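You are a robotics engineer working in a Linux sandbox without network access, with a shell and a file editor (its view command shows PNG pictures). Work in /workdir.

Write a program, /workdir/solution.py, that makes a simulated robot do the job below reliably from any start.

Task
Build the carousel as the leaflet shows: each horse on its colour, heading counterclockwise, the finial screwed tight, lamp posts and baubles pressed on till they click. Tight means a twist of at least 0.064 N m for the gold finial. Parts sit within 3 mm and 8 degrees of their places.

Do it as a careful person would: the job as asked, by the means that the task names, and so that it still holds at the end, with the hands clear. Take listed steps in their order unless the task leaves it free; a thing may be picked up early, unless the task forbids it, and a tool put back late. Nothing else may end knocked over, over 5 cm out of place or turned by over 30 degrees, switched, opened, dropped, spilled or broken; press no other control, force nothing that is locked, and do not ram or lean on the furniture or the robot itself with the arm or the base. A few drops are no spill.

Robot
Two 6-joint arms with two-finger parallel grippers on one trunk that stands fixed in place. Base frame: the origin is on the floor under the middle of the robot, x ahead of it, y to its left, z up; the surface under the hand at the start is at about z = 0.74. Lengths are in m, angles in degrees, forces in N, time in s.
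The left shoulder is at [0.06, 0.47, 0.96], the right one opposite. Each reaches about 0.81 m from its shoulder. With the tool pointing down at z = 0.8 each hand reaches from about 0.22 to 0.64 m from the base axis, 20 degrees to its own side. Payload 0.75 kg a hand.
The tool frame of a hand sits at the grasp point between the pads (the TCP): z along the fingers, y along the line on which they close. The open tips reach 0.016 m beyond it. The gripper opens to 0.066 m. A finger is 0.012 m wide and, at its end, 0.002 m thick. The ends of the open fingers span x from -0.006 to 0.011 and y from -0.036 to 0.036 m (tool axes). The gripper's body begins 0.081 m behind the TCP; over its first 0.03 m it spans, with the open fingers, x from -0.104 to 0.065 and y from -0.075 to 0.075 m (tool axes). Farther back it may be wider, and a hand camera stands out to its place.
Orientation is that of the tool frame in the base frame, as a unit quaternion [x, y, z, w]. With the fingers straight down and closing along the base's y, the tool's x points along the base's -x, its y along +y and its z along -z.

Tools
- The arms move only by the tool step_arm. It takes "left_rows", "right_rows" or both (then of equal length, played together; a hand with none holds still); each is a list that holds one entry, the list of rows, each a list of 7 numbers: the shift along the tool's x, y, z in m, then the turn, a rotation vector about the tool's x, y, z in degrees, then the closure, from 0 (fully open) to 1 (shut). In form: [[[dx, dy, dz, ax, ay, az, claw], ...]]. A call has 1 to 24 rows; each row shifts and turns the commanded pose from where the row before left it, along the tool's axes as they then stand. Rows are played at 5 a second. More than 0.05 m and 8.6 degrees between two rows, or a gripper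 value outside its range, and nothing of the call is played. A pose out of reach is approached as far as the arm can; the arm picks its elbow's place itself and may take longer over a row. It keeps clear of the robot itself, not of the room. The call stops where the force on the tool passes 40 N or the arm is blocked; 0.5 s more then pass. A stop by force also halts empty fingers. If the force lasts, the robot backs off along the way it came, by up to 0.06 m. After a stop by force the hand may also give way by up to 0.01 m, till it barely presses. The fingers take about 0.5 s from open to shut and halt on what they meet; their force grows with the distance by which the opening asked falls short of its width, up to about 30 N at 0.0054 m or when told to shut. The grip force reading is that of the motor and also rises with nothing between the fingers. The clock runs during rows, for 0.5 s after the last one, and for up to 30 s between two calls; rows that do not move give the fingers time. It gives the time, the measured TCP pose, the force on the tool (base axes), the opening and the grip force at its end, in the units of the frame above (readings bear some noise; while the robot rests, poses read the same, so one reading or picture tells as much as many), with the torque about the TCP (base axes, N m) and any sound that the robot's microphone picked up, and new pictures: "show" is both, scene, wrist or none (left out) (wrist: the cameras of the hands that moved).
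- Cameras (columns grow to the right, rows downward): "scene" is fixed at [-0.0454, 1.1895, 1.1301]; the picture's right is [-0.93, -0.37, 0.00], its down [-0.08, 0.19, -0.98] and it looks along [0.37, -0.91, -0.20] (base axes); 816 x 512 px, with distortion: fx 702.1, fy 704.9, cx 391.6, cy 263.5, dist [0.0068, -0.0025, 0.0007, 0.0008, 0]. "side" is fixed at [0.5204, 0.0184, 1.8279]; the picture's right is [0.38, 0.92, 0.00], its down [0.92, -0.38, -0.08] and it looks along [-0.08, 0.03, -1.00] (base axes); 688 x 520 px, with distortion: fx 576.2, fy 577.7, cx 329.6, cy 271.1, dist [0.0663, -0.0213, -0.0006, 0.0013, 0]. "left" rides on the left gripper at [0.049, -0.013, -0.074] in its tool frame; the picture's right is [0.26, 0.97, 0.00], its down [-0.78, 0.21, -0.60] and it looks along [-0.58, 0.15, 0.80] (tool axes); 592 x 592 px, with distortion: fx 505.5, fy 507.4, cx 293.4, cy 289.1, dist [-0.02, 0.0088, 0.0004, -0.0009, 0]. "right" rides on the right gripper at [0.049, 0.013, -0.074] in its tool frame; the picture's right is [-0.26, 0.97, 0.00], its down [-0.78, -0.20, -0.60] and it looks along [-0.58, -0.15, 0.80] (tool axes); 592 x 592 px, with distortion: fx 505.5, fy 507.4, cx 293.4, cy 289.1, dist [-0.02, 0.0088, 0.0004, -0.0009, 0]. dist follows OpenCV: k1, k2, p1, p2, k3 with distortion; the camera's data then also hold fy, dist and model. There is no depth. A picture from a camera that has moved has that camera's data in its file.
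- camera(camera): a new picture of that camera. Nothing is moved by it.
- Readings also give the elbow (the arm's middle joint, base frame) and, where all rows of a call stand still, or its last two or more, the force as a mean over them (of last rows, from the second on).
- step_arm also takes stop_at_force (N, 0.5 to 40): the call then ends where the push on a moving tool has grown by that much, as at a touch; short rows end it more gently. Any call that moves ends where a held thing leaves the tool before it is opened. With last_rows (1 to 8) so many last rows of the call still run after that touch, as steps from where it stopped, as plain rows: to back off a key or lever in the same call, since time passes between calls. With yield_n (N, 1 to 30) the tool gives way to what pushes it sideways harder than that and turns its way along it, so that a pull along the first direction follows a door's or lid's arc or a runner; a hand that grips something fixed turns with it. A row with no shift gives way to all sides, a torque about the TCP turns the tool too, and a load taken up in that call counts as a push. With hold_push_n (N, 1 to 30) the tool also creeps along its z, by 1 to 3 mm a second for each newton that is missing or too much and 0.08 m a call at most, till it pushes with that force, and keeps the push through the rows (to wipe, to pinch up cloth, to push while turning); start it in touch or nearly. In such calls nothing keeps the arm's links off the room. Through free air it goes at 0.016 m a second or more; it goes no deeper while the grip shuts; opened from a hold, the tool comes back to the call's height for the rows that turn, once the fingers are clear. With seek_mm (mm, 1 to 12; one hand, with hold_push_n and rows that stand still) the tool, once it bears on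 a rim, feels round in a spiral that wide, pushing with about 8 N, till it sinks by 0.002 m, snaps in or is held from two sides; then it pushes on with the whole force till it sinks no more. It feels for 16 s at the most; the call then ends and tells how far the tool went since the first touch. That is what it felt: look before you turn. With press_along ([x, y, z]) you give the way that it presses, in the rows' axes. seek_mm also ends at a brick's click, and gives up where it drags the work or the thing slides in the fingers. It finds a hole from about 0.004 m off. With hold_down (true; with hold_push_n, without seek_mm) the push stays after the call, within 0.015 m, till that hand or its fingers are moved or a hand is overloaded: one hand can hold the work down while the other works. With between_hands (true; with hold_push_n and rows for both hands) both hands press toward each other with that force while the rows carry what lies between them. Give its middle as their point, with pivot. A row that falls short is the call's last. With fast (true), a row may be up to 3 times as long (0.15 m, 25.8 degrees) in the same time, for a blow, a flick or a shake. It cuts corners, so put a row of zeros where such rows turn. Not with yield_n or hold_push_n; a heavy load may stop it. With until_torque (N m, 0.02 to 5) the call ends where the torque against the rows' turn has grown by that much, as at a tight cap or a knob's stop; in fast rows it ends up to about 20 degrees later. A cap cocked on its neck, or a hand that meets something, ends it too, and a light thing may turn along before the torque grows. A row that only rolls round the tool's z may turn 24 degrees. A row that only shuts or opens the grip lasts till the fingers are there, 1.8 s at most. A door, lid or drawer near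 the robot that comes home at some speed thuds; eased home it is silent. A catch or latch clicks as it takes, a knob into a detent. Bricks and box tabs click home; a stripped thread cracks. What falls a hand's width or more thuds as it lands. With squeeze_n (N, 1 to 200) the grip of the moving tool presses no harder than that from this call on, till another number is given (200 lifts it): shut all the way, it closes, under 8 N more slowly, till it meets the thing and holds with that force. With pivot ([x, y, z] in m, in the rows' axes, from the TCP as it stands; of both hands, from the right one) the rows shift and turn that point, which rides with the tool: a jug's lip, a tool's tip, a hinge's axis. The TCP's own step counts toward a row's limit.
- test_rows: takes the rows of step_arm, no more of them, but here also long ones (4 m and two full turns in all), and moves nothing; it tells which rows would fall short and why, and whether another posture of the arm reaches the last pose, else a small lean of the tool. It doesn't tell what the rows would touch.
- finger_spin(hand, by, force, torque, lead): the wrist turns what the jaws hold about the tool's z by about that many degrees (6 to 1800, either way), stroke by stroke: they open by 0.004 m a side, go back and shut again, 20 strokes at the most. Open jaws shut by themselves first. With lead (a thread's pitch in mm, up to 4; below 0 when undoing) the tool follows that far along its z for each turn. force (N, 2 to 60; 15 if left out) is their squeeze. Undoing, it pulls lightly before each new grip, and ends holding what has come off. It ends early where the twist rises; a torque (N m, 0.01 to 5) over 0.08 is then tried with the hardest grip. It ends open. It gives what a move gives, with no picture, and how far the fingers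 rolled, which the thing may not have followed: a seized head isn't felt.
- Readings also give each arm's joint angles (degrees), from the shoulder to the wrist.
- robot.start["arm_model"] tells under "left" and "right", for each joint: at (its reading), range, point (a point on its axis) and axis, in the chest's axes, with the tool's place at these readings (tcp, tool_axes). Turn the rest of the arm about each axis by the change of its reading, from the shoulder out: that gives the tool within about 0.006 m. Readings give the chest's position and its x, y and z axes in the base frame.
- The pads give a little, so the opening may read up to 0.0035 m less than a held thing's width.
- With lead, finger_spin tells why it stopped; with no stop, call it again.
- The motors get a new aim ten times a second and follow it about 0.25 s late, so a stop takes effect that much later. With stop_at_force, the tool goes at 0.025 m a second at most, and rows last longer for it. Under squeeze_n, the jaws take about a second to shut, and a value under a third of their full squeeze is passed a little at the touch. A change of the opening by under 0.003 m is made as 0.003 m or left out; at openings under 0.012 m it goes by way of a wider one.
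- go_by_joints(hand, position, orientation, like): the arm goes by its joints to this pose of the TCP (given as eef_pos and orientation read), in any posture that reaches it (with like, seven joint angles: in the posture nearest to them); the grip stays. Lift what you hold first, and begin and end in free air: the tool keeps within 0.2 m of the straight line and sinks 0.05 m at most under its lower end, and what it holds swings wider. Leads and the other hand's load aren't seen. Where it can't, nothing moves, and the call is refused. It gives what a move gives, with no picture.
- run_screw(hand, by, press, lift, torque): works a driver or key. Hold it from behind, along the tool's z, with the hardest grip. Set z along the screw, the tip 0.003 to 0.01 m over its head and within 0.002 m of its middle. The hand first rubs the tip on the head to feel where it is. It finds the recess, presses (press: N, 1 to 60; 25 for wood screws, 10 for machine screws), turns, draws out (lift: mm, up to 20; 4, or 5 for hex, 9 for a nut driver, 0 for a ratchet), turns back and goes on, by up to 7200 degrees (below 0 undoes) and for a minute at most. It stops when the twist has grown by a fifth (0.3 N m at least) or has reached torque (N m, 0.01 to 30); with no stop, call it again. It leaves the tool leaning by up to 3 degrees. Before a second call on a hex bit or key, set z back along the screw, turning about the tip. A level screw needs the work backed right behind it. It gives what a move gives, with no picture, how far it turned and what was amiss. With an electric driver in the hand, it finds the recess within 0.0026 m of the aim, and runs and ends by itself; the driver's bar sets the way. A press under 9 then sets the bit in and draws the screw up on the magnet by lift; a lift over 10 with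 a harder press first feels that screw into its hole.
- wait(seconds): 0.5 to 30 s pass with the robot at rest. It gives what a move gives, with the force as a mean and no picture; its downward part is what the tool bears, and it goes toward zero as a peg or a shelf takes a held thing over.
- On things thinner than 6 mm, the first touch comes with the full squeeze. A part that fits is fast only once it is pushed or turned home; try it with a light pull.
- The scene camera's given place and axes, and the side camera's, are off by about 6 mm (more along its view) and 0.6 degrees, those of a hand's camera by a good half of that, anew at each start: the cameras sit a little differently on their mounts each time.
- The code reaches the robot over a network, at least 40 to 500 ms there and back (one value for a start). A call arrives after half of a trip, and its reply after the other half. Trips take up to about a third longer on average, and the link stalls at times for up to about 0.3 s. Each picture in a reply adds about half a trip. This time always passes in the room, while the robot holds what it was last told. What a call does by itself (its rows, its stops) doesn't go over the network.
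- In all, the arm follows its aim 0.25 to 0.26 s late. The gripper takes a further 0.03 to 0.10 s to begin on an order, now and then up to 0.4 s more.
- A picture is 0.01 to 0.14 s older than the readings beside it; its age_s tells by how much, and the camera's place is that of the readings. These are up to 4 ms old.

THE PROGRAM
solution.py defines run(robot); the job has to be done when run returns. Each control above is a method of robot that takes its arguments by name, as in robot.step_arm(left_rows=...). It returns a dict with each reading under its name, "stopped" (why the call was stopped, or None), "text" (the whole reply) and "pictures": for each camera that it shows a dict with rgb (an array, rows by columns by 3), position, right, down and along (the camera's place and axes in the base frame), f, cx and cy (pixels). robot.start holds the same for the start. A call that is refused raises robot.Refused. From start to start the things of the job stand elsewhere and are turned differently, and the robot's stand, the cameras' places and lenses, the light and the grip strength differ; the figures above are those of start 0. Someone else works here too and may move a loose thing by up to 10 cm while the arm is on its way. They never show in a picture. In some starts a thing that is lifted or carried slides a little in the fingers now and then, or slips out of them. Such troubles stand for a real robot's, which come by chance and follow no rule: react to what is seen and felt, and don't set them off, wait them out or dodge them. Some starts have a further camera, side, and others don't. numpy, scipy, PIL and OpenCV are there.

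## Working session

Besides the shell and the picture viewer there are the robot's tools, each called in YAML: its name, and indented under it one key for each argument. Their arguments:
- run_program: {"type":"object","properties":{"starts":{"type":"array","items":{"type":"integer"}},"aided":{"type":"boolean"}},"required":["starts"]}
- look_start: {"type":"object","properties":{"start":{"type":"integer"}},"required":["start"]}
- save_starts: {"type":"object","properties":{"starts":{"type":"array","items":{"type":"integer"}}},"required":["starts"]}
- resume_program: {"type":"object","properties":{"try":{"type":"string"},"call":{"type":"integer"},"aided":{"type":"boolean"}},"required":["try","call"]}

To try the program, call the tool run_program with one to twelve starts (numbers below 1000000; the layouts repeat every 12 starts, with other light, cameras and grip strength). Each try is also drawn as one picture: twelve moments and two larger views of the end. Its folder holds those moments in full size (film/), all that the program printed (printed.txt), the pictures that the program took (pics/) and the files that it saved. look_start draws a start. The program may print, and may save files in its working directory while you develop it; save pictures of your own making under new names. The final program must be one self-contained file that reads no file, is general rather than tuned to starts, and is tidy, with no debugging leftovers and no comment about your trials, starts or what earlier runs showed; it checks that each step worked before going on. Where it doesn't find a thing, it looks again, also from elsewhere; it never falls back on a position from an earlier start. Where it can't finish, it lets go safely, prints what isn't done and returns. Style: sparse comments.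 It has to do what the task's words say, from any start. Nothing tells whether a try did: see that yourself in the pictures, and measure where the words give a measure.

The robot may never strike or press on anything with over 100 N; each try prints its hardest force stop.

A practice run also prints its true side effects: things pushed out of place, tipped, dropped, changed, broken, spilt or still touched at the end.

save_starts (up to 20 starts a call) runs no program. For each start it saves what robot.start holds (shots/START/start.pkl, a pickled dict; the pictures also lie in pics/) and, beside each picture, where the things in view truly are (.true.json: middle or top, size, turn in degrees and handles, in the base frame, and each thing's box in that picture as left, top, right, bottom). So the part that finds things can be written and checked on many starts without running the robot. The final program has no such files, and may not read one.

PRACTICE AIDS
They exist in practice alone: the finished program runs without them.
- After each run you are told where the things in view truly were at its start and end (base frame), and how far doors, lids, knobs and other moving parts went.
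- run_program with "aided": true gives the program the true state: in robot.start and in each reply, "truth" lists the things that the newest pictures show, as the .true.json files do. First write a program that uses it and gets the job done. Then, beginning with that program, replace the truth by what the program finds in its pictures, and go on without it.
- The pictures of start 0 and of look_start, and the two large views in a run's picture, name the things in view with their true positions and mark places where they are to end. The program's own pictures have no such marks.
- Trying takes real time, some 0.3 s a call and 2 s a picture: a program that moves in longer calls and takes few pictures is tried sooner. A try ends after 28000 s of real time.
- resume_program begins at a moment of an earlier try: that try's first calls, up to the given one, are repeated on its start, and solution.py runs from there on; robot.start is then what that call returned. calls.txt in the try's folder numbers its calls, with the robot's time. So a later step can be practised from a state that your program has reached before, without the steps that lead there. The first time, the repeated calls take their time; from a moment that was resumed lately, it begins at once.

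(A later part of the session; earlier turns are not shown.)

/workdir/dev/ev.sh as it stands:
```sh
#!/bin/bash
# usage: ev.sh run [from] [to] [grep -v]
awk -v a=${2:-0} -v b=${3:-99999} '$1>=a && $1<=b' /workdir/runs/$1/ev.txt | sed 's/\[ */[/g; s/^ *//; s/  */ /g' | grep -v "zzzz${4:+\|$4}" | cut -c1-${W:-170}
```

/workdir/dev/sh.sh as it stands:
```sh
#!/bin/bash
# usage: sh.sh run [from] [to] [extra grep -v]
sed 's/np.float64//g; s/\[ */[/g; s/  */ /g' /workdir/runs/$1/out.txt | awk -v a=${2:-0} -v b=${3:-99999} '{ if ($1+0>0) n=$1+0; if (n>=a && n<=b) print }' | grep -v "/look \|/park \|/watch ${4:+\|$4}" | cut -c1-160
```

run_program:
  starts: [132,133,134,135,136,137,138,139,140,141,142,143]
  aided: true

```text
start 132: the program ran to its end; ended at 2170 s after 1287 calls; force stops 0; side effects: none; picture: runs/033_start132/film.png
truly, at the start (base frame, m): pink horse middle [0.371, -0.019, 0.784], turned 127.0 degrees; teal horse middle [0.383, 0.048, 0.784], turned -172.0 degrees; purple horse middle [0.53, -0.045, 0.789], turned -90.0 degrees; white horse middle [0.31, -0.138, 0.784], turned 173.0 degrees; lower column middle [0.474, -0.33, 0.765], turned -93.0 degrees; upper column middle [0.53, -0.195, 0.797], turned -90.0 degrees; striped canopy middle [0.39, 0.314, 0.772], turned -11.0 degrees; lamp post middle [0.653, -0.068, 0.753], turned -6.0 degrees; lamp post middle [0.578, -0.094, 0.759], turned -20.0 degrees; lamp post middle [0.605, 0.199, 0.759], turned -74.0 degrees; lamp post middle [0.578, -0.155, 0.759], turned 57.0 degrees; gold finial middle [0.404, 0.19, 0.752], turned 78.0 degrees; purple bauble middle [0.572, 0.396, 0.76], turned 142.0 degrees; purple bauble middle [0.627, 0.343, 0.763], turned -90.0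 degrees; purple bauble middle [0.629, 0.073, 0.76], turned -143.0 degrees; purple bauble middle [0.666, 0.113, 0.748], turned -91.0 degrees
truly, at the end (base frame, m): pink horse middle [0.478, 0.096, 0.824], turned -90.0 degrees; teal horse middle [0.529, 0.052, 0.824], turned -1.0 degrees; purple horse middle [0.573, 0.104, 0.824], turned 88.0 degrees; white horse middle [0.521, 0.148, 0.824], turned -179.0 degrees; lower column middle [0.525, 0.1, 0.805], turned -90.0 degrees; upper column middle [0.525, 0.099, 0.872], turned 0.0 degrees; striped canopy middle [0.525, 0.099, 0.893], turned 90.0 degrees; lamp post middle [0.478, 0.053, 0.813], turned 107.0 degrees; lamp post middle [0.479, 0.147, 0.813], turned 96.0 degrees; lamp post middle [0.572, 0.053, 0.813], turned 148.0 degrees; lamp post middle [0.573, 0.147, 0.813], turned 123.0 degrees; gold finial middle [0.525, 0.099, 0.933], turned -46.0 degrees; purple bauble middle [0.471, 0.099, 0.902], turned 62.0 degrees; purple bauble middle [0.525, 0.045, 0.902], turned -45.0 degrees; purple bauble middle [0.579, 0.099, 0.902], turned 103.0 degrees; purple bauble middle [0.525, 0.153, 0.902], turned 46.0 degrees
done 16 t2169 ok

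start 133: the program ran to its end; ended at 1959 s after 1183 calls; force stops 0; side effects: none; picture: runs/033_start133/film.png
truly, at the start (base frame, m): pink horse middle [0.318, -0.239, 0.784], turned -108.0 degrees; teal horse middle [0.355, -0.107, 0.784], turned 8.0 degrees; purple horse middle [0.53, -0.245, 0.789], turned -90.0 degrees; white horse middle [0.325, -0.159, 0.784], turned -109.0 degrees; lower column middle [0.462, -0.452, 0.765], turned -54.0 degrees; upper column middle [0.355, -0.412, 0.757], turned -67.0 degrees; striped canopy middle [0.427, 0.092, 0.775], turned 3.0 degrees; lamp post middle [0.629, -0.318, 0.759], turned -18.0 degrees; lamp post middle [0.676, -0.306, 0.747], turned 38.0 degrees; lamp post middle [0.642, -0.192, 0.759], turned 58.0 degrees; lamp post middle [0.606, -0.402, 0.759], turned -65.0 degrees; gold finial middle [0.498, 0.212, 0.764], turned -125.0 degrees; purple bauble middle [0.565, 0.167, 0.76], turned 21.0 degrees; purple bauble middle [0.629, 0.172, 0.76], turned 72.0 degrees; purple bauble middle [0.638, -0.081, 0.76], turned -20.0 degrees; purple bauble middle [0.602, 0.09, 0.76], turned -58.0 degrees
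truly, at the end (base frame, m): pink horse middle [0.477, -0.105, 0.824], turned -90.0 degrees; teal horse middle [0.53, -0.148, 0.824], turned 0.0 degrees; purple horse middle [0.573, -0.096, 0.824], turned 90.0 degrees; white horse middle [0.521, -0.052, 0.824], turned 180.0 degrees; lower column middle [0.526, -0.1, 0.805], turned 180.0 degrees; upper column middle [0.526, -0.1, 0.872], turned 90.0 degrees; striped canopy middle [0.526, -0.099, 0.893], turned -1.0 degrees; lamp post middle [0.573, -0.053, 0.813], turned 89.0 degrees; lamp post middle [0.479, -0.053, 0.813], turned -10.0 degrees; lamp post middle [0.478, -0.147, 0.813], turned 56.0 degrees; lamp post middle [0.572, -0.147, 0.813], turned 159.0 degrees; gold finial middle [0.526, -0.1, 0.933], turned 7.0 degrees; purple bauble middle [0.528, -0.045, 0.902], turned 115.0 degrees; purple bauble middle [0.473, -0.098, 0.902], turned 101.0 degrees; purple bauble middle [0.525, -0.153, 0.902], turned -70.0 degrees; purple bauble middle [0.58, -0.1, 0.902], turned -26.0 degrees
done 16 t1959 ok

start 134: the program ran to its end; ended at 3408 s after 2143 calls; force stops 0; side effects: none; picture: runs/033_start134/film.png
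truly, at the start (base frame, m): pink horse middle [0.345, -0.15, 0.784], turned 109.0 degrees; teal horse middle [0.322, -0.049, 0.784], turned -11.0 degrees; purple horse middle [0.358, 0.06, 0.784], turned 22.0 degrees; white horse middle [0.38, 0.003, 0.784], turned -103.0 degrees; lower column middle [0.37, -0.184, 0.757], turned 96.0 degrees; upper column middle [0.53, -0.195, 0.797], turned -90.0 degrees; striped canopy middle [0.51, 0.28, 0.775], turned -90.0 degrees; lamp post middle [0.644, 0.205, 0.759], turned -1.0 degrees; lamp post middle [0.62, -0.033, 0.759], turned -63.0 degrees; lamp post middle [0.558, -0.124, 0.759], turned 64.0 degrees; lamp post middle [0.655, -0.138, 0.753], turned -15.0 degrees; gold finial middle [0.389, 0.24, 0.752], turned -166.0 degrees; purple bauble middle [0.6, 0.386, 0.76], turned -147.0 degrees; purple bauble middle [0.627, 0.343, 0.763], turned -90.0 degrees; purple bauble middle [0.649, 0.311, 0.76], turned -89.0 degrees; purple bauble middle [0.627, 0.239, 0.763], turned -90.0 degrees
truly, at the end (base frame, m): pink horse middle [0.478, 0.095, 0.824], turned -90.0 degrees; teal horse middle [0.53, 0.051, 0.824], turned 0.0 degrees; purple horse middle [0.574, 0.104, 0.824], turned 90.0 degrees; white horse middle [0.521, 0.147, 0.824], turned 180.0 degrees; lower column middle [0.526, 0.1, 0.805], turned 179.0 degrees; upper column middle [0.526, 0.1, 0.872], turned -1.0 degrees; striped canopy middle [0.526, 0.1, 0.893], turned 0.0 degrees; lamp post middle [0.479, 0.147, 0.813], turned 118.0 degrees; lamp post middle [0.572, 0.052, 0.813], turned -106.0 degrees; lamp post middle [0.573, 0.146, 0.813], turned 98.0 degrees; lamp post middle [0.478, 0.053, 0.813], turned -146.0 degrees; gold finial middle [0.526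, 0.1, 0.933], turned -19.0 degrees; purple bauble middle [0.58, 0.1, 0.902], turned 73.0 degrees; purple bauble middle [0.526, 0.046, 0.902], turned -75.0 degrees; purple bauble middle [0.472, 0.1, 0.902], turned 75.0 degrees; purple bauble middle [0.527, 0.154, 0.902], turned -49.0 degrees
done 16 t3408 ok

start 135: the program ran to its end; ended at 1919 s after 1102 calls; force stops 0; side effects: none; picture: runs/033_start135/film.png
truly, at the start (base frame, m): pink horse middle [0.465, -0.33, 0.789], turned -90.0 degrees; teal horse middle [0.367, -0.179, 0.784], turned -165.0 degrees; purple horse middle [0.357, -0.128, 0.784], turned -171.0 degrees; white horse middle [0.53, -0.33, 0.789], turned -90.0 degrees; lower column middle [0.448, -0.455, 0.765], turned 107.0 degrees; upper column middle [0.329, -0.313, 0.792], turned -138.0 degrees; striped canopy middle [0.468, 0.081, 0.775], turned 105.0 degrees; lamp post middle [0.664, -0.267, 0.747], turned -12.0 degrees; lamp post middle [0.636, -0.108, 0.759], turned 29.0 degrees; lamp post middle [0.642, -0.144, 0.757], turned 25.0 degrees; lamp post middle [0.653, -0.39, 0.755], turned -14.0 degrees; gold finial middle [0.536, 0.221, 0.764], turned -2.0 degrees; purple bauble middle [0.569, 0.195, 0.76], turned -167.0 degrees; purple bauble middle [0.627, 0.184, 0.76], turned -134.0 degrees; purple bauble middle [0.593, 0.114, 0.76], turned -75.0 degrees; purple bauble middle [0.59, -0.201, 0.76], turned -106.0 degrees
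truly, at the end (base frame, m): pink horse middle [0.478, -0.104, 0.824], turned -90.0 degrees; teal horse middle [0.53, -0.148, 0.824], turned 0.0 degrees; purple horse middle [0.574, -0.095, 0.824], turned 90.0 degrees; white horse middle [0.521, -0.052, 0.824], turned 180.0 degrees; lower column middle [0.526, -0.1, 0.805], turned -90.0 degrees; upper column middle [0.526, -0.099, 0.872], turned 90.0 degrees; striped canopy middle [0.526, -0.099, 0.893], turned 90.0 degrees; lamp post middle [0.479, -0.053, 0.813], turned -101.0 degrees; lamp post middle [0.478, -0.147, 0.813], turned 91.0 degrees; lamp post middle [0.572, -0.147, 0.813], turned -59.0 degrees; lamp post middle [0.573, -0.053, 0.813], turned -177.0 degrees; gold finial middle [0.526, -0.099, 0.933], turned 60.0 degrees; purple bauble middle [0.472, -0.099, 0.902], turned 176.0 degrees; purple bauble middle [0.526, -0.153, 0.902], turned 106.0 degrees; purple bauble middle [0.526, -0.045, 0.902], turned 162.0 degrees; purple bauble middle [0.58, -0.099, 0.902], turned 112.0 degrees
done 16 t1919 ok

start 136: the program ran to its end; ended at 1027 s after 530 calls; force stops 0; side effects: horse white is still touched; picture: runs/033_start136/film.png
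truly, at the start (base frame, m): pink horse middle [0.403, -0.268, 0.784], turned 68.0 degrees; teal horse middle [0.465, -0.145, 0.789], turned -90.0 degrees; purple horse middle [0.53, -0.145, 0.789], turned -90.0 degrees; white horse middle [0.53, -0.23, 0.789], turned -90.0 degrees; lower column middle [0.329, -0.373, 0.765], turned -146.0 degrees; upper column middle [0.341, -0.063, 0.792], turned 151.0 degrees; striped canopy middle [0.51, 0.18, 0.775], turned -90.0 degrees; lamp post middle [0.656, -0.185, 0.753], turned -60.0 degrees; lamp post middle [0.625, -0.068, 0.759], turned -22.0 degrees; lamp post middle [0.64, -0.222, 0.759], turned -74.0 degrees; lamp post middle [0.615, -0.302, 0.759], turned -3.0 degrees; gold finial middle [0.475, 0.308, 0.764], turned -32.0 degrees; purple bauble middle [0.611, 0.281, 0.76], turned 17.0 degrees; purple bauble middle [0.564, 0.297, 0.76], turned 66.0 degrees; purple bauble middle [0.682, 0.232, 0.748], turned 82.0 degrees; purple bauble middle [0.637, 0.094, 0.76], turned -37.0 degrees
truly, at the end (base frame, m): pink horse middle [0.403, -0.268, 0.784], turned 68.0 degrees; teal horse middle [0.465, -0.145, 0.789], turned -90.0 degrees; purple horse middle [0.573, 0.004, 0.824], turned 89.0 degrees; white horse middle [0.414, -0.122, 0.885], turned -70.0 degrees; lower column middle [0.329, -0.373, 0.765], turned -146.0 degrees; upper column middle [0.341, -0.063, 0.792], turned 151.0 degrees; striped canopy middle [0.51, 0.18, 0.775], turned -90.0 degrees; lamp post middle [0.478, -0.047, 0.813], turned 33.0 degrees; lamp post middle [0.478, 0.047, 0.813], turned 168.0 degrees; lamp post middle [0.572, -0.047, 0.813], turned -165.0 degrees; lamp post middle [0.572, 0.047, 0.813], turned 70.0 degrees; purple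 bauble middle [0.611, 0.281, 0.76], turned 17.0 degrees; purple bauble middle [0.564, 0.297, 0.76], turned 66.0 degrees; purple bauble middle [0.352, 0.09, 0.748], turned -89.0 degrees; purple bauble middle [0.292, 0.046, 0.748], turned -106.0 degrees; carousel base middle [0.525, 0.0, 0.774], turned -90.0 degrees
done 5 t1027 END the right arm cannot follow that path

start 137: the program ran to its end; ended at 2349 s after 1380 calls; force stops 0; side effects: none; picture: runs/033_start137/film.png
truly, at the start (base frame, m): pink horse middle [0.465, -0.23, 0.789], turned -90.0 degrees; teal horse middle [0.357, 0.0, 0.784], turned 0.0 degrees; purple horse middle [0.402, -0.081, 0.784], turned -87.0 degrees; white horse middle [0.53, -0.23, 0.789], turned -90.0 degrees; lower column middle [0.414, -0.408, 0.765], turned 160.0 degrees; upper column middle [0.342, -0.184, 0.757], turned 81.0 degrees; striped canopy middle [0.422, 0.226, 0.775], turned 16.0 degrees; lamp post middle [0.566, -0.174, 0.759], turned 9.0 degrees; lamp post middle [0.662, -0.084, 0.747], turned 0.0 degrees; lamp post middle [0.667, -0.178, 0.747], turned -28.0 degrees; lamp post middle [0.59, -0.267, 0.759], turned -14.0 degrees; gold finial middle [0.511, 0.344, 0.749], turned -162.0 degrees; purple bauble middle [0.601, 0.297, 0.76], turned 120.0 degrees; purple bauble middle [0.626, 0.233, 0.76], turned -10.0 degrees; purple bauble middle [0.631, 0.013, 0.76], turned -102.0 degrees; purple bauble middle [0.671, 0.133, 0.748], turned 112.0 degrees
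truly, at the end (base frame, m): pink horse middle [0.478, -0.004, 0.824], turned -90.0 degrees; teal horse middle [0.53, -0.048, 0.824], turned 0.0 degrees; purple horse middle [0.574, 0.005, 0.824], turned 90.0 degrees; white horse middle [0.521, 0.048, 0.824], turned -180.0 degrees; lower column middle [0.526, 0.0, 0.805], turned -89.0 degrees; upper column middle [0.526, 0.0, 0.872], turned -89.0 degrees; striped canopy middle [0.526, 0.001, 0.893], turned 90.0 degrees; lamp post middle [0.479, 0.047, 0.813], turned -175.0 degrees; lamp post middle [0.478, -0.047, 0.813], turned 92.0 degrees; lamp post middle [0.573, 0.047, 0.813], turned -170.0 degrees; lamp post middle [0.572, -0.047, 0.813], turned -131.0 degrees; gold finial middle [0.526, 0.001, 0.933], turned -7.0 degrees; purple bauble middle [0.527, 0.055, 0.902], turned 73.0 degrees; purple bauble middle [0.58, 0.0, 0.902], turned 109.0 degrees; purple bauble middle [0.472, 0.001, 0.902], turned 54.0 degrees; purple bauble middle [0.526, -0.053, 0.902], turned 167.0 degrees
done 16 t2349 ok

start 138: the program ran to its end; ended at 2136 s after 1259 calls; force stops 0; side effects: none; picture: runs/033_start138/film.png
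truly, at the start (base frame, m): pink horse middle [0.357, -0.256, 0.784], turned -129.0 degrees; teal horse middle [0.353, -0.022, 0.784], turned 3.0 degrees; purple horse middle [0.405, -0.149, 0.784], turned -46.0 degrees; white horse middle [0.343, -0.086, 0.784], turned -165.0 degrees; lower column middle [0.451, -0.403, 0.765], turned 129.0 degrees; upper column middle [0.53, -0.295, 0.797], turned -90.0 degrees; striped canopy middle [0.396, 0.218, 0.772], turned -94.0 degrees; lamp post middle [0.644, 0.066, 0.759], turned -47.0 degrees; lamp post middle [0.592, -0.216, 0.759], turned -76.0 degrees; lamp post middle [0.559, -0.217, 0.759], turned -43.0 degrees; lamp post middle [0.635, -0.3, 0.759], turned -29.0 degrees; gold finial middle [0.509, 0.359, 0.752], turned -173.0 degrees; purple bauble middle [0.627, 0.295, 0.763], turned -90.0 degrees; purple bauble middle [0.591, 0.278, 0.76], turned -4.0 degrees; purple bauble middle [0.662, 0.105, 0.748], turned 35.0 degrees; purple bauble middle [0.623, -0.149, 0.76], turned 114.0 degrees
truly, at the end (base frame, m): pink horse middle [0.477, -0.004, 0.824], turned -90.0 degrees; teal horse middle [0.53, -0.048, 0.824], turned 0.0 degrees; purple horse middle [0.573, 0.004, 0.824], turned 90.0 degrees; white horse middle [0.52, 0.048, 0.824], turned 180.0 degrees; lower column middle [0.525, 0.0, 0.805], turned 89.0 degrees; upper column middle [0.525, -0.001, 0.872], turned -2.0 degrees; striped canopy middle [0.526, -0.001, 0.893], turned 0.0 degrees; lamp post middle [0.572, 0.047, 0.813], turned 153.0 degrees; lamp post middle [0.478, 0.047, 0.813], turned -115.0 degrees; lamp post middle [0.572, -0.047, 0.813], turned -134.0 degrees; lamp post middle [0.478, -0.047, 0.813], turned -106.0 degrees;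 gold finial middle [0.525, -0.001, 0.933], turned -4.0 degrees; purple bauble middle [0.525, 0.053, 0.902], turned -167.0 degrees; purple bauble middle [0.58, 0.0, 0.902], turned 93.0 degrees; purple bauble middle [0.472, -0.001, 0.902], turned 130.0 degrees; purple bauble middle [0.526, -0.055, 0.902], turned 127.0 degrees
done 16 t2136 ok

start 139: the program ran to its end; ended at 1760 s after 1109 calls; force stops 0; side effects: none; picture: runs/033_start139/film.png
truly, at the start (base frame, m): pink horse middle [0.411, -0.026, 0.784], turned 45.0 degrees; teal horse middle [0.412, 0.04, 0.784], turned 43.0 degrees; purple horse middle [0.406, -0.172, 0.784], turned -7.0 degrees; white horse middle [0.403, -0.133, 0.784], turned -170.0 degrees; lower column middle [0.47, -0.279, 0.765], turned 88.0 degrees; upper column middle [0.53, -0.195, 0.797], turned -90.0 degrees; striped canopy middle [0.447, 0.307, 0.775], turned 107.0 degrees; lamp post middle [0.601, -0.048, 0.759], turned -144.0 degrees; lamp post middle [0.565, -0.089, 0.759], turned -65.0 degrees; lamp post middle [0.622, -0.085, 0.759], turned -26.0 degrees; lamp post middle [0.634, -0.186, 0.759], turned 68.0 degrees; gold finial middle [0.552, 0.473, 0.749], turned 177.0 degrees; purple bauble middle [0.598, 0.362, 0.76], turned -37.0 degrees; purple bauble middle [0.583, 0.398, 0.76], turned -165.0 degrees; purple bauble middle [0.637, -0.044, 0.76], turned 77.0 degrees; purple bauble middle [0.571, 0.288, 0.76], turned -107.0 degrees
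truly, at the end (base frame, m): pink horse middle [0.478, 0.096, 0.824], turned -90.0 degrees; teal horse middle [0.529, 0.052, 0.824], turned -1.0 degrees; purple horse middle [0.573, 0.104, 0.824], turned 89.0 degrees; white horse middle [0.521, 0.148, 0.824], turned 180.0 degrees; lower column middle [0.525, 0.1, 0.805], turned -1.0 degrees; upper column middle [0.525, 0.1, 0.872], turned -1.0 degrees; striped canopy middle [0.525, 0.1, 0.893], turned -90.0 degrees; lamp post middle [0.478, 0.053, 0.813], turned -33.0 degrees; lamp post middle [0.573, 0.147, 0.813], turned 99.0 degrees; lamp post middle [0.479, 0.147, 0.813], turned -164.0 degrees; lamp post middle [0.572, 0.053, 0.813], turned -75.0 degrees; gold finial middle [0.525, 0.1, 0.933], turned 135.0 degrees; purple bauble middle [0.579, 0.1, 0.902], turned 86.0 degrees; purple bauble middle [0.526, 0.046, 0.902], turned -178.0 degrees; purple bauble middle [0.471, 0.1, 0.902], turned 49.0 degrees; purple bauble middle [0.525, 0.154, 0.902], turned 75.0 degrees
done 16 t1760 ok

start 140: the program ran to its end; ended at 2038 s after 1257 calls; force stops 0; side effects: none; picture: runs/033_start140/film.png
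truly, at the start (base frame, m): pink horse middle [0.333, -0.226, 0.784], turned 164.0 degrees; teal horse middle [0.346, -0.063, 0.784], turned -31.0 degrees; purple horse middle [0.292, -0.125, 0.784], turned 37.0 degrees; white horse middle [0.53, -0.23, 0.789], turned -90.0 degrees; lower column middle [0.401, -0.328, 0.765], turned 119.0 degrees; upper column middle [0.53, -0.295, 0.797], turned -90.0 degrees; striped canopy middle [0.51, 0.18, 0.775], turned -90.0 degrees; lamp post middle [0.557, -0.162, 0.759], turned 9.0 degrees; lamp post middle [0.663, -0.085, 0.753], turned 29.0 degrees; lamp post middle [0.635, -0.199, 0.759], turned 4.0 degrees; lamp post middle [0.573, -0.277, 0.759], turned 59.0 degrees; gold finial middle [0.51, 0.295, 0.769], turned -90.0 degrees; purple bauble middle [0.593, 0.289, 0.76], turned 138.0 degrees; purple bauble middle [0.659, 0.24, 0.751], turned 18.0 degrees; purple bauble middle [0.662, 0.075, 0.748], turned 81.0 degrees; purple bauble middle [0.575, -0.11, 0.76], turned 162.0 degrees
truly, at the end (base frame, m): pink horse middle [0.477, -0.004, 0.824], turned -89.0 degrees; teal horse middle [0.53, -0.048, 0.824], turned 0.0 degrees; purple horse middle [0.573, 0.004, 0.824], turned 89.0 degrees; white horse middle [0.521, 0.049, 0.824], turned 180.0 degrees; lower column middle [0.525, 0.001, 0.805], turned -2.0 degrees; upper column middle [0.525, 0.001, 0.872], turned -3.0 degrees; striped canopy middle [0.525, 0.001, 0.893], turned 178.0 degrees; lamp post middle [0.572, 0.047, 0.813], turned -150.0 degrees; lamp post middle [0.478, 0.048, 0.813], turned -136.0 degrees; lamp post middle [0.478, -0.046, 0.813], turned -171.0 degrees; lamp post middle [0.572, -0.047, 0.813], turned -144.0 degrees; gold finial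 middle [0.525, 0.001, 0.933], turned 73.0 degrees; purple bauble middle [0.578, -0.001, 0.902], turned -129.0 degrees; purple bauble middle [0.471, 0.003, 0.902], turned 70.0 degrees; purple bauble middle [0.523, -0.053, 0.902], turned -163.0 degrees; purple bauble middle [0.526, 0.055, 0.902], turned 80.0 degrees
done 16 t2038 ok

start 141: the program ran to its end; ended at 2347 s after 1299 calls; force stops 0; side effects: none; picture: runs/033_start141/film.png
truly, at the start (base frame, m): pink horse middle [0.386, -0.015, 0.784], turned 70.0 degrees; teal horse middle [0.465, -0.145, 0.789], turned -90.0 degrees; purple horse middle [0.342, -0.16, 0.784], turned 114.0 degrees; white horse middle [0.53, -0.23, 0.789], turned -90.0 degrees; lower column middle [0.431, -0.381, 0.757], turned -5.0 degrees; upper column middle [0.53, -0.295, 0.797], turned -90.0 degrees; striped canopy middle [0.406, 0.203, 0.773], turned 93.0 degrees; lamp post middle [0.577, 0.113, 0.759], turned 35.0 degrees; lamp post middle [0.555, -0.183, 0.759], turned 83.0 degrees; lamp post middle [0.651, -0.153, 0.755], turned 6.0 degrees; lamp post middle [0.558, -0.255, 0.759], turned -55.0 degrees; gold finial middle [0.41, 0.088, 0.749], turned 105.0 degrees; purple bauble middle [0.584, 0.232, 0.76], turned -172.0 degrees; purple bauble middle [0.634, 0.276, 0.76], turned -100.0 degrees; purple bauble middle [0.642, 0.027, 0.76], turned -60.0 degrees; purple bauble middle [0.585, -0.125, 0.76], turned 156.0 degrees
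truly, at the end (base frame, m): pink horse middle [0.478, -0.004, 0.824], turned -91.0 degrees; teal horse middle [0.53, -0.048, 0.824], turned 0.0 degrees; purple horse middle [0.573, 0.004, 0.824], turned 90.0 degrees; white horse middle [0.522, 0.048, 0.824], turned 180.0 degrees; lower column middle [0.526, 0.0, 0.805], turned 90.0 degrees; upper column middle [0.526, -0.001, 0.872], turned 0.0 degrees; striped canopy middle [0.526, 0.0, 0.893], turned 1.0 degrees; lamp post middle [0.572, -0.047, 0.813], turned 133.0 degrees; lamp post middle [0.479, 0.047, 0.813], turned -172.0 degrees; lamp post middle [0.573, 0.047, 0.813], turned -111.0 degrees; lamp post middle [0.478, -0.047, 0.813], turned 100.0 degrees; gold finial middle [0.526, -0.001, 0.933], turned 0.0 degrees; purple bauble middle [0.58, 0.001, 0.902], turned 107.0 degrees; purple bauble middle [0.525, 0.054, 0.902], turned 89.0 degrees; purple bauble middle [0.527, -0.054, 0.902], turned -155.0 degrees; purple bauble middle [0.472, -0.002, 0.902], turned 174.0 degrees
done 16 t2347 ok

start 142: the program ran to its end; ended at 2524 s after 1335 calls; force stops 0; side effects: none; picture: runs/033_start142/film.png
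truly, at the start (base frame, m): pink horse middle [0.465, -0.33, 0.789], turned -90.0 degrees; teal horse middle [0.353, -0.358, 0.784], turned -132.0 degrees; purple horse middle [0.53, -0.245, 0.789], turned -90.0 degrees; white horse middle [0.409, -0.142, 0.784], turned -89.0 degrees; lower column middle [0.335, -0.426, 0.765], turned 145.0 degrees; upper column middle [0.33, -0.144, 0.792], turned -158.0 degrees; striped canopy middle [0.51, 0.08, 0.775], turned -90.0 degrees; lamp post middle [0.645, -0.139, 0.759], turned -38.0 degrees; lamp post middle [0.635, -0.051, 0.759], turned 67.0 degrees; lamp post middle [0.597, -0.205, 0.759], turned -11.0 degrees; lamp post middle [0.625, -0.373, 0.759], turned -20.0 degrees; gold finial middle [0.462, 0.202, 0.764], turned 78.0 degrees; purple bauble middle [0.598, 0.19, 0.76], turned -122.0 degrees; purple bauble middle [0.612, 0.152, 0.76], turned -23.0 degrees; purple bauble middle [0.677, 0.144, 0.748], turned -25.0 degrees; purple bauble middle [0.674, -0.213, 0.748], turned 178.0 degrees
truly, at the end (base frame, m): pink horse middle [0.478, -0.105, 0.824], turned -90.0 degrees; teal horse middle [0.531, -0.148, 0.824], turned 0.0 degrees; purple horse middle [0.574, -0.096, 0.824], turned 91.0 degrees; white horse middle [0.522, -0.052, 0.824], turned -180.0 degrees; lower column middle [0.526, -0.1, 0.805], turned 180.0 degrees; upper column middle [0.526, -0.1, 0.872], turned 0.0 degrees; striped canopy middle [0.526, -0.1, 0.893], turned -180.0 degrees; lamp post middle [0.573, -0.053, 0.813], turned -174.0 degrees; lamp post middle [0.479, -0.147, 0.813], turned -71.0 degrees; lamp post middle [0.479, -0.053, 0.813], turned 147.0 degrees; lamp post middle [0.573, -0.147, 0.813], turned -106.0 degrees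; gold finial middle [0.526, -0.1, 0.933], turned 6.0 degrees; purple bauble middle [0.526, -0.046, 0.902], turned 112.0 degrees; purple bauble middle [0.526, -0.154, 0.902], turned -58.0 degrees; purple bauble middle [0.58, -0.1, 0.902], turned 87.0 degrees; purple bauble middle [0.472, -0.1, 0.902], turned 8.0 degrees
done 16 t2524 ok

start 143: the program ran to its end; ended at 2457 s after 1127 calls; force stops 2, the hardest at 50 N; side effects: none; picture: runs/033_start143/film.png
truly, at the start (base frame, m): pink horse middle [0.465, -0.33, 0.789], turned -90.0 degrees; teal horse middle [0.405, -0.218, 0.784], turned -37.0 degrees; purple horse middle [0.365, -0.373, 0.784], turned -63.0 degrees; white horse middle [0.53, -0.33, 0.789], turned -90.0 degrees; lower column middle [0.472, -0.478, 0.765], turned -68.0 degrees; upper column middle [0.338, -0.098, 0.757], turned -109.0 degrees; striped canopy middle [0.51, 0.08, 0.775], turned -90.0 degrees; lamp post middle [0.571, -0.21, 0.759], turned -52.0 degrees; lamp post middle [0.569, -0.243, 0.759], turned 79.0 degrees; lamp post middle [0.612, -0.221, 0.759], turned 12.0 degrees; lamp post middle [0.608, -0.394, 0.759], turned -60.0 degrees; gold finial middle [0.547, 0.258, 0.757], turned 91.0 degrees; purple bauble middle [0.606, 0.209, 0.76], turned -130.0 degrees; purple bauble middle [0.612, 0.151, 0.76], turned -35.0 degrees; purple bauble middle [0.639, -0.063, 0.76], turned -92.0 degrees; purple bauble middle [0.641, -0.14, 0.76], turned 56.0 degrees
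truly, at the end (base frame, m): pink horse middle [0.478, -0.105, 0.824], turned -90.0 degrees; teal horse middle [0.53, -0.147, 0.824], turned 0.0 degrees; purple horse middle [0.573, -0.091, 0.824], turned 90.0 degrees; white horse middle [0.521, -0.052, 0.824], turned -180.0 degrees; lower column middle [0.525, -0.1, 0.805], turned 90.0 degrees; upper column middle [0.568, 0.259, 0.786], turned -115.0 degrees; striped canopy middle [0.58, 0.265, 0.803], turned 51.0 degrees; lamp post middle [0.573, -0.147, 0.813], turned 164.0 degrees; lamp post middle [0.572, -0.053, 0.813], turned 158.0 degrees; lamp post middle [0.479, -0.147, 0.813], turned -125.0 degrees; lamp post middle [0.478, -0.053, 0.813], turned -160.0 degrees; gold finial middle [0.607, 0.277, 0.838], turned -151.0 degrees; purple bauble middle [0.569, 0.242, 0.748], turned 160.0 degrees; purple bauble middle [0.315, 0.065, 0.748], turned 180.0 degrees; purple bauble middle [0.275, 0.0, 0.748], turned -46.0 degrees; purple bauble middle [0.246, 0.217, 0.748], turned 26.0 degrees
done 11 t2457 END no hand gets at the finial
```

```bash
cd /workdir; W=170 bash dev/ev.sh 033_start136 480 540 | head -40; echo; W=170 bash dev/ev.sh 033_start143 700 1130 resistance | head -60
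```

```text
489 t968 line_up -> az 25 lean 35 roll 1 camover [true-(0.1,-0.4,0.4) tilt5 yaw177 vs tilt4 yaw177]
490 t972 TROUBLE the right hand falls short @ step set_in enter peck poise confirm
490 t972 recover 
492 t975 set_aside right
492 t975 put_down (-175.5,-149.0,-50.0) tilt0 ()
500 t988 feel_hold -> op2.8 [true-(-4.0,2.6,8.3) tilt25 yaw-68 vs tilt22 yaw-67]
500 t988 TROUBLE the right arm cannot follow that path @ recover set_aside put_down poise land play
500 t988 recover 
501 t989 set_aside right
501 t989 put_down (-175.5,-149.0,-50.0) tilt0 ()
503 t992 feel_hold -> op2.8 [true-(-3.6,1.0,7.4) tilt22 yaw-69 vs tilt19 yaw-68]
503 t992 TROUBLE the right arm cannot follow that path @ recover set_aside put_down poise land play
503 t992 recover 
504 t993 set_aside right
504 t993 put_down (-175.5,-149.0,-50.0) tilt0 ()
506 t996 feel_hold -> op2.8 [true-(-4.3,0.8,6.2) tilt22 yaw-69 vs tilt19 yaw-69]
506 t996 TROUBLE the right arm cannot follow that path @ recover set_aside put_down poise land play
506 t996 recover 
507 t997 set_aside right
507 t997 put_down (-175.5,-149.0,-50.0) tilt0 ()
509 t999 feel_hold -> op2.8 [true-(-4.6,0.7,5.2) tilt22 yaw-69 vs tilt20 yaw-69]
509 t999 TROUBLE the right arm cannot follow that path @ recover set_aside put_down poise land play
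509 t999 recover 
510 t1001 set_aside right
510 t1001 put_down (-175.5,-149.0,-50.0) tilt0 ()
512 t1003 feel_hold -> op2.8 [true-(-5.2,0.4,4.1) tilt22 yaw-69 vs tilt20 yaw-69]
512 t1003 TROUBLE the right arm cannot follow that path @ recover set_aside put_down poise land play
512 t1003 recover 
513 t1005 set_aside right
513 t1005 put_down (-175.5,-149.0,-50.0) tilt0 ()
515 t1007 feel_hold -> op2.8 [true-(-5.4,0.2,2.9) tilt22 yaw-69 vs tilt20 yaw-69]
515 t1007 TROUBLE the right arm cannot follow that path @ recover set_aside put_down poise land play
515 t1007 recover 
516 t1009 set_aside right
516 t1009 put_down (-175.5,-149.0,-50.0) tilt0 ()
518 t1011 feel_hold -> op2.8 [true-(-5.7,0.2,2.0) tilt22 yaw-69 vs tilt21 yaw-69]
518 t1011 TROUBLE the right arm cannot follow that path @ recover set_aside put_down poise land play
518 t1011 recover 
519 t1013 set_aside right
519 t1013 put_down (-175.5,-149.0,-50.0) tilt0 ()

706 t1514 line_up -> az -63 lean 54 roll 1 camunder [true-(0.1,0.3,-0.2) tilt1 yaw71 vs tilt0 yaw10]
715 t1538 peck -> False (-0.0,-1.5,11.4)
721 t1550 line_up -> az -63 lean 54 roll 0 camunder [true-(0.5,0.9,0.1) tilt5 yaw72 vs tilt6 yaw10]
730 t1574 peck -> False (0.7,-0.5,9.4)
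736 t1585 line_up -> az -61 lean 60 roll 2 camunder [true-(2.7,-1.3,3.1) tilt3 yaw73 vs tilt2 yaw11]
745 t1610 peck -> False (-0.5,-0.7,6.4)
752 t1624 line_up -> az -63 lean 56 roll 0 camunder [true-(0.7,-0.8,1.5) tilt6 yaw73 vs tilt4 yaw11]
761 t1649 peck -> False (0.2,0.6,6.8)
767 t1658 line_up -> az -64 lean 59 roll -2 camunder [true-(0.2,-0.7,1.4) tilt11 yaw72 vs tilt10 yaw11]
771 t1666 TROUBLE the finial does not go in @ build persist step set_in enter
771 t1666 recover 
772 t1667 set_aside left
772 t1667 put_down (-32.8,403.0,-38.9) tilt69 (2,)
775 t1674 STOPPED land/n3 stopped in row 8 (left hand): the force on the tool passed its limit at 46 N (the readings are from after the stop); the commanded pose is now t
775 t1674 TROUBLE the left arm was stopped @ set_aside put_down poise land play take_stock
775 t1674 recover 
776 t1676 set_aside left
776 t1676 put_down (-164.9,8.8,-38.2) tilt86 ()
778 t1679 STOPPED cross/n3 stopped (left hand): the force on the tool passed its limit at 50 N (the readings are from after the stop); the commanded pose is now the measu
778 t1679 TROUBLE the finial slipped out of the hand @ move travel cross swing_far swing take_stock
778 t1679 recover 
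779 t1680 find finial
786 t1693 TROUBLE the finial is not where it was @ build persist find sight
786 t1693 seek -> missing bauble finial
819 t1752 seek -> missing finial
854 t1818 seek -> missing finial
854 t1818 step 11 finial ck=1818.0 cpu177 wall2532 mem486
854 t1818 true_up ck=1818.0
859 t1833 view_of -> canopy [true-(54.3,363.3,-90.3) tilt38 yaw51 vs tilt2 yaw16]
859 t1833 astride right az -5 lean 22 roll 0 camunder
875 t1870 view_of -> canopy [true-(53.7,364.4,-90.3) tilt38 yaw51 vs tilt3 yaw2]
875 t1870 TROUBLE no finial is to be found @ build persist step set_in choose
875 t1870 recover 
877 t1873 find finial
885 t1888 TROUBLE the finial is not where it was @ build persist find sight
885 t1888 seek -> missing 
885 t1888 step 11 finial ck=1888.4 cpu183 wall2588 mem486
885 t1888 true_up ck=1888.4
891 t1902 view_of -> canopy [true-(53.6,364.4,-90.2) tilt38 yaw51 vs tilt3 yaw2]
891 t1902 grasp finial (166.4,296.3,-38.0) l az -40 lean 30 roll 0 camover op35
894 t1911 TROUBLE the finial is not where it was @ persist step set_in fetch grasp sight
894 t1911 recover 
895 t1913 find finial
901 t1924 TROUBLE the finial is not where it was @ build persist find sight
901 t1924 seek -> missing 
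901 t1924 step 11 finial ck=1924.2 cpu187 wall2619 mem486
901 t1924 true_up ck=1924.2
907 t1937 view_of -> canopy [true-(53.3,363.9,-90.2) tilt38 yaw51 vs tilt3 yaw-3]
907 t1937 astride right az -9 lean 21 roll 0 camover
925 t1980 view_of -> canopy [true-(53.2,364.1,-90.2) tilt38 yaw51 vs tilt3 yaw-2]
925 t1980 astride right az -9 lean 21 roll 0 camover
945 t2025 view_of -> canopy [true-(52.8,364.1,-90.3) tilt38 yaw51 vs tilt3 yaw-3]
945 t2025 astride right az -11 lean 21 roll 0 camover
957 t2052 open_up finial(74.2,448.8,-35.4)
957 t2052 rake finial(74.2,448.8,-35.4)
957 t2052 TROUBLE no hand gets at the finial @ persist step set_in choose open_up rake
957 t2052 recover 
958 t2054 find 
958 t2054 step 11 finial ck=2053.9 cpu196 wall2718 mem486
958 t2054 true_up ck=2053.9
```

```bash
cd /workdir; for d in runs/033_*; do echo "== $d $(tail -1 $d/ev.txt | cut -c1-80)"; grep -h "TROUBLE\|HEARD [^s]" $d/ev.txt | grep -v "find sight" | cut -c1-130 | head -9; done | grep -v "^$"
```

```text
== runs/033_start132 1287 t2169 ok cpu201
 441 t776   TROUBLE the right hand falls short @ persist step set_in fetch grasp confirm
 499 t874  TROUBLE the purple horse does not sit well @ build persist step
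 577 t997  TROUBLE the right arm finds no free way @ view_of watch move_to_best move travel cross
 581 t1008  TROUBLE the right arm finds no free way @ view_of watch move_to_best move travel cross
 638 t1113  TROUBLE the right arm finds no free way @ line_up watch move_to_best move travel cross
 652 t1140  TROUBLE the right arm finds no free way @ view_of watch move_to_best move travel cross
 652 t1140  TROUBLE the right arm finds no free way @ view_of watch move_to_best move travel cross
 730 t1281   TROUBLE the left arm finds no free way @ fetch grasp park move travel cross
== runs/033_start133 1183 t1959 ok cpu178
 210 t392   TROUBLE the lamp post is not where it was @ persist step set_in fetch grasp sight
== runs/033_start134 2143 t3408 ok cpu219
 224 t388  TROUBLE the lamp post does not come into a useful grip @ build persist step set_in fetch
 330 t547  TROUBLE the lamp post does not come into a useful grip @ build persist step set_in fetch
 437 t710  TROUBLE the lamp post does not come into a useful grip @ build persist step set_in fetch
 543 t871  TROUBLE the lamp post does not come into a useful grip @ build persist step set_in fetch
 649 t1032  TROUBLE the lamp post does not come into a useful grip @ build persist step set_in fetch
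 757 t1196  TROUBLE the lamp post does not come into a useful grip @ build persist step set_in fetch
 863 t1356  TROUBLE the lamp post does not come into a useful grip @ build persist step set_in fetch
 970 t1518  TROUBLE the lamp post does not come into a useful grip @ build persist step set_in fetch
1077 t1680  TROUBLE the lamp post does not come into a useful grip @ build persist step set_in fetch
== runs/033_start135 1102 t1919 ok cpu145
== runs/033_start136  530 t1027 END the right arm cannot follow that path cpu93
 490 t972  TROUBLE the right hand falls short @ step set_in enter peck poise confirm
 500 t988    TROUBLE the right arm cannot follow that path @ recover set_aside put_down poise land play
 503 t992    TROUBLE the right arm cannot follow that path @ recover set_aside put_down poise land play
 506 t996    TROUBLE the right arm cannot follow that path @ recover set_aside put_down poise land play
 509 t999    TROUBLE the right arm cannot follow that path @ recover set_aside put_down poise land play
 512 t1003    TROUBLE the right arm cannot follow that path @ recover set_aside put_down poise land play
 515 t1007    TROUBLE the right arm cannot follow that path @ recover set_aside put_down poise land play
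 518 t1011    TROUBLE the right arm cannot follow that path @ recover set_aside put_down poise land play
 521 t1015    TROUBLE the right arm cannot follow that path @ recover set_aside put_down poise land play
== runs/033_start137 1380 t2349 ok cpu227
 183 t350    TROUBLE the bauble slipped out of the hand @ make_way move_aside grasp lift play take_stock
 194 t380     TROUBLE the teal horse is not where it was @ make_way open_up rake fetch grasp sight
 590 t1070  TROUBLE the white horse does not sit well @ build persist step
== runs/033_start138 1259 t2136 ok cpu179
 180 t351    TROUBLE the left hand falls short @ build persist make_way move_aside grasp confirm
== runs/033_start139 1109 t1760 ok cpu142
 151 t271   TROUBLE the right hand falls short @ persist step set_in fetch grasp confirm
 157 t279   TROUBLE the lamp post is not where it was @ persist step set_in fetch grasp sight
 349 t564   TROUBLE the right arm finds no free way @ fetch grasp park move travel cross
 599 t973  TROUBLE the white horse does not sit well @ build persist step
== runs/033_start140 1257 t2038 ok cpu171
 679 t1165   TROUBLE the right arm finds no free way @ fetch grasp park move travel cross
== runs/033_start141 1299 t2347 ok cpu166
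 595 t1115  TROUBLE the lower column cannot be brought to its place in this grip @ build persist step set_in enter approach
== runs/033_start142 1335 t2524 ok cpu190
 233 t468    TROUBLE the right hand falls short @ make_way open_up rake push poise confirm
 527 t1010   TROUBLE the white horse is not where it was @ persist step set_in fetch grasp sight
 704 t1353   TROUBLE the lower column slipped out of the hand @ set_in fetch grasp lift play take_stock
== runs/033_start143 1127 t2457 END no hand gets at the finial cpu245
  98 t233    TROUBLE the bauble is not where it was @ build persist make_way move_aside grasp sight
 119 t280     TROUBLE the bauble slipped out of the hand @ move_aside set_aside put_down land play take_stock
 120 t281  TROUBLE the right arm was stopped @ build persist recover lift play take_stock
 771 t1666  TROUBLE the finial does not go in @ build persist step set_in enter
 775 t1674    TROUBLE the left arm was stopped @ set_aside put_down poise land play take_stock
 778 t1679    TROUBLE the finial slipped out of the hand @ move travel cross swing_far swing take_stock
 875 t1870  TROUBLE no finial is to be found @ build persist step set_in choose
 894 t1911   TROUBLE the finial is not where it was @ persist step set_in fetch grasp sight
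 957 t2052    TROUBLE no hand gets at the finial @ persist step set_in choose open_up rake
```

```bash
cd /workdir; W=170 bash dev/ev.sh 033_start143 680 706; bash dev/sh.sh 033_start143 700 773 refine | cut -c1-110 | grep -v "witness\|move_to\|cross" | head -60; cd dev; python3 pic.py -s 400 -c 4 033_start143:706o,721o,736o,771o
```

```text
684 t1469 feel_hold -> op22.1 [true-(-0.4,0.1,0.8) tilt1 yaw90 vs tilt0 yaw29]
695 t1488 line_up -> az -64 lean 54 roll 0 camunder [true-(-0.5,-0.0,-0.2) tilt0 yaw71 vs tilt0 yaw10]
699 t1500 peck -> True (-0.9,-0.1,0.5)
706 t1514 line_up -> az -63 lean 54 roll 1 camunder [true-(0.1,0.3,-0.2) tilt1 yaw71 vs tilt0 yaw10]
700 t1501 look/n3 r op66.0 g0 F[-12. -4. -2.] tool [62.6 -43.1 205.1]
701 t1503 line_up/n3 l op22.1 g33 F[2. -1. -5.] part [1.4 1.1 144.8] tilt [-0. -0.6]
703 t1506 look/n3 r op66.0 g0 F[-0. -1. -2.] tool [61.8 -43.1 205. ]
706 t1514 look/n3 r op66.0 g0 F[-5. -4. -0.] tool [-28.5 -56.7 161.6]
# line_up -> az -63 lean 54 roll 1 camunder [true-(0.1,0.3,-0.2) tilt1 yaw71 vs tilt0 yaw10]
707 t1517 land/n3 l op22.1 g33 F[-12. 10. 0.] part [1. -0.3 138.5] tilt [-0. -0.]
708 t1520 land/n3 l op22.1 g32 F[-8. 7. -1.] part [2.4 0.5 137.7] tilt [0. -0.3]
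709 t1522 land/n3 l op22.1 g34 F[-10. 9. -0.] part [1.9 0.4 137.9] tilt [0.1 -0.1]
710 t1525 land/n3 l op22.1 g33 F[-12. 9. 2.] part [0.8 -1. 133.8] tilt [-0.3 0.3]
711 t1527 land/n3 l op22.1 g33 F[-6. 4. 0.] part [0.1 0.3 133.9] tilt [-0.4 0.3]
712 t1530 land/n3 l op22.1 g33 F[-2. 1. 5.] part [3.6 0.5 143.6] tilt [-1. 1.1]
713 t1533 land/n3 l op22.1 g33 F[-10. 7. 4.] part [2.7 0.1 143.7] tilt [-0.9 0.9]
714 t1535 land/n3 l op22.1 g34 F[-10. 9. 5.] part [1.3 0.5 143.3] tilt [-1.1 0.8]
715 t1538 land/n3 l op22.1 g33 F[-9. 8. 4.] part [1.2 -1.1 143.3] tilt [-1.1 0.9]
# peck -> False (-0.0,-1.5,11.4)
716 t1539 line_up/n3 l op22.1 g32 F[-11. 11. -1.] part [1.3 1.1 144. ] tilt [0. -0.1]
718 t1542 look/n3 r op66.0 g0 F[-10. -4. 0.] tool [-29.8 -54.7 162.7]
721 t1550 look/n3 r op66.0 g0 F[-16. -4. -2.] tool [61. -41.7 205.6]
# line_up -> az -63 lean 54 roll 0 camunder [true-(0.5,0.9,0.1) tilt5 yaw72 vs tilt6 yaw10]
722 t1553 land/n3 l op22.1 g33 F[-10. 8. 2.] part [0.8 0.5 141.8] tilt [-0.1 0.6]
723 t1556 land/n3 l op22.1 g34 F[-9. 8. 3.] part [3.1 3. 142. ] tilt [0.1 0.8]
724 t1558 land/n3 l op22.1 g33 F[-9. 8. 3.] part [1.5 2. 141.9] tilt [0.1 0.8]
725 t1561 land/n3 l op22.1 g33 F[-8. 6. 7.] part [3.4 -0.4 141.7] tilt [-0.7 1.3]
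726 t1564 land/n3 l op22.1 g33 F[-7. 7. 6.] part [3.2 0.9 141.8] tilt [-0.7 1.5]
727 t1566 land/n3 l op22.1 g33 F[-8. 6. 6.] part [3. 2.2 141.7] tilt [-0.7 1.5]
728 t1569 land/n3 l op22.1 g33 F[-7. 5. 8.] part [3.1 2.8 141.6] tilt [-0.5 1.6]
729 t1572 land/n3 l op22.1 g33 F[-7. 8. 6.] part [1.2 2. 141.9] tilt [-0.8 1. ]
730 t1574 land/n3 l op22.1 g33 F[-7. 6. 7.] part [2.1 1.4 141.3] tilt [-0.8 1.4]
# peck -> False (0.7,-0.5,9.4)
731 t1576 line_up/n3 l op22.1 g34 F[-10. 8. 0.] part [1.9 2.5 141.9] tilt [0.4 0.3]
733 t1578 look/n3 r op66.0 g0 F[-6. -2. -2.] tool [63.1 -41.6 206.3]
736 t1585 look/n3 r op66.0 g0 F[-10. -6. -2.] tool [-21.1 -47.9 182.4]
# line_up -> az -61 lean 60 roll 2 camunder [true-(2.7,-1.3,3.1) tilt3 yaw73 vs tilt2 yaw11]
737 t1589 land/n3 l op22.1 g33 F[-10. 8. 3.] part [4.4 2.8 138.6] tilt [2. 0.5]
738 t1591 land/n3 l op22.1 g33 F[-11. 9. 3.] part [3.1 3.1 139. ] tilt [2.3 0.2]
739 t1594 land/n3 l op22.1 g33 F[-10. 9. 2.] part [2.8 2.8 138.9] tilt [2. 0.1]
740 t1596 land/n3 l op22.1 g33 F[-8. 7. 5.] part [4.3 2.3 138.7] tilt [1.8 1.2]
741 t1599 land/n3 l op22.1 g33 F[-9. 7. 5.] part [3.4 1.8 138.5] tilt [1.8 1. ]
742 t1602 land/n3 l op22.1 g33 F[-9. 7. 5.] part [3.9 1.5 138.5] tilt [2. 1.2]
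743 t1604 land/n3 l op22.1 g33 F[-8. 7. 5.] part [1.9 0.3 138.2] tilt [1.6 1.1]
744 t1607 land/n3 l op22.1 g34 F[-9. 8. 6.] part [2.2 2.9 138.4] tilt [1.7 0.9]
745 t1610 land/n3 l op22.1 g33 F[-7. 5. 7.] part [2.2 1.7 138.4] tilt [1.7 1. ]
# peck -> False (-0.5,-0.7,6.4)
746 t1611 line_up/n3 l op22.1 g33 F[-12. 10. 0.] part [1.4 3.1 138.9] tilt [2.5 -0.1]
749 t1616 look/n3 r op66.0 g0 F[10. 5. -1.] tool [-15.7 -59.3 160.3]
752 t1624 look/n3 r op66.0 g0 F[-11. -4. 0.] tool [45.8 -33.2 178.5]
# line_up -> az -63 lean 56 roll 0 camunder [true-(0.7,-0.8,1.5) tilt6 yaw73 vs tilt4 yaw11]
753 t1628 land/n3 l op22.1 g33 F[-7. 5. 3.] part [2.7 1.6 139.6] tilt [2.3 0.3]
754 t1630 land/n3 l op22.1 g33 F[-10. 7. 4.] part [2.2 2.2 139.2] tilt [2. 0.]
755 t1633 land/n3 l op22.1 g33 F[-8. 6. 6.] part [3.8 3. 139.3] tilt [2.3 0.1]
756 t1636 land/n3 l op22.1 g33 F[-9. 7. 6.] part [4.3 2.1 139.5] tilt [1.3 0.5]
757 t1638 land/n3 l op22.1 g33 F[-8. 7. 6.] part [3.9 2.7 139.5] tilt [1.6 0.4]
758 t1641 land/n3 l op22.1 g33 F[-6. 4. 6.] part [3.1 1.1 139.2] tilt [1.5 0.5]
759 t1643 land/n3 l op22.1 g32 F[-8. 7. 7.] part [3.5 2.6 138.9] tilt [1.7 0.6]
760 t1646 land/n3 l op22.1 g33 F[-7. 6. 7.] part [2.8 2.8 139. ] tilt [1.7 0.6]
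761 t1649 land/n3 l op22.1 g33 F[-8. 5. 6.] part [2.8 3. 138.9] tilt [1.8 0.6]
# peck -> False (0.2,0.6,6.8)
762 t1650 line_up/n3 l op22.1 g33 F[-10. 9. 2.] part [2. 3.3 139. ] tilt [2.6 -0.7]
764 t1652 look/n3 r op66.0 g0 F[-2. 0. -2.] tool [47.2 -33.1 179.1]
767 t1658 look/n3 r op66.0 g0 F[-14. -8. -4.] tool [-17.9 -46.6 184.8][ WARN:0@0.110] global loadsave.cpp:275 findDecoder imread_('/workdir/runs/033_start143/o0771.jpg'): can't open/read file: check file path/integrity
Traceback (most recent call last):
  File "/workdir/dev/pic.py", line 19, in <module>
    if n[-1]=='o': I=cv2.imread(f'/workdir/runs/{run}/o%04d.jpg'%int(n[:-1])); I=[I[:,k:k+360] for k in range(0,I.shape[1],360)]
                                                                                                                ^^^^^^^
AttributeError: 'NoneType' object has no attribute 'shape'
```

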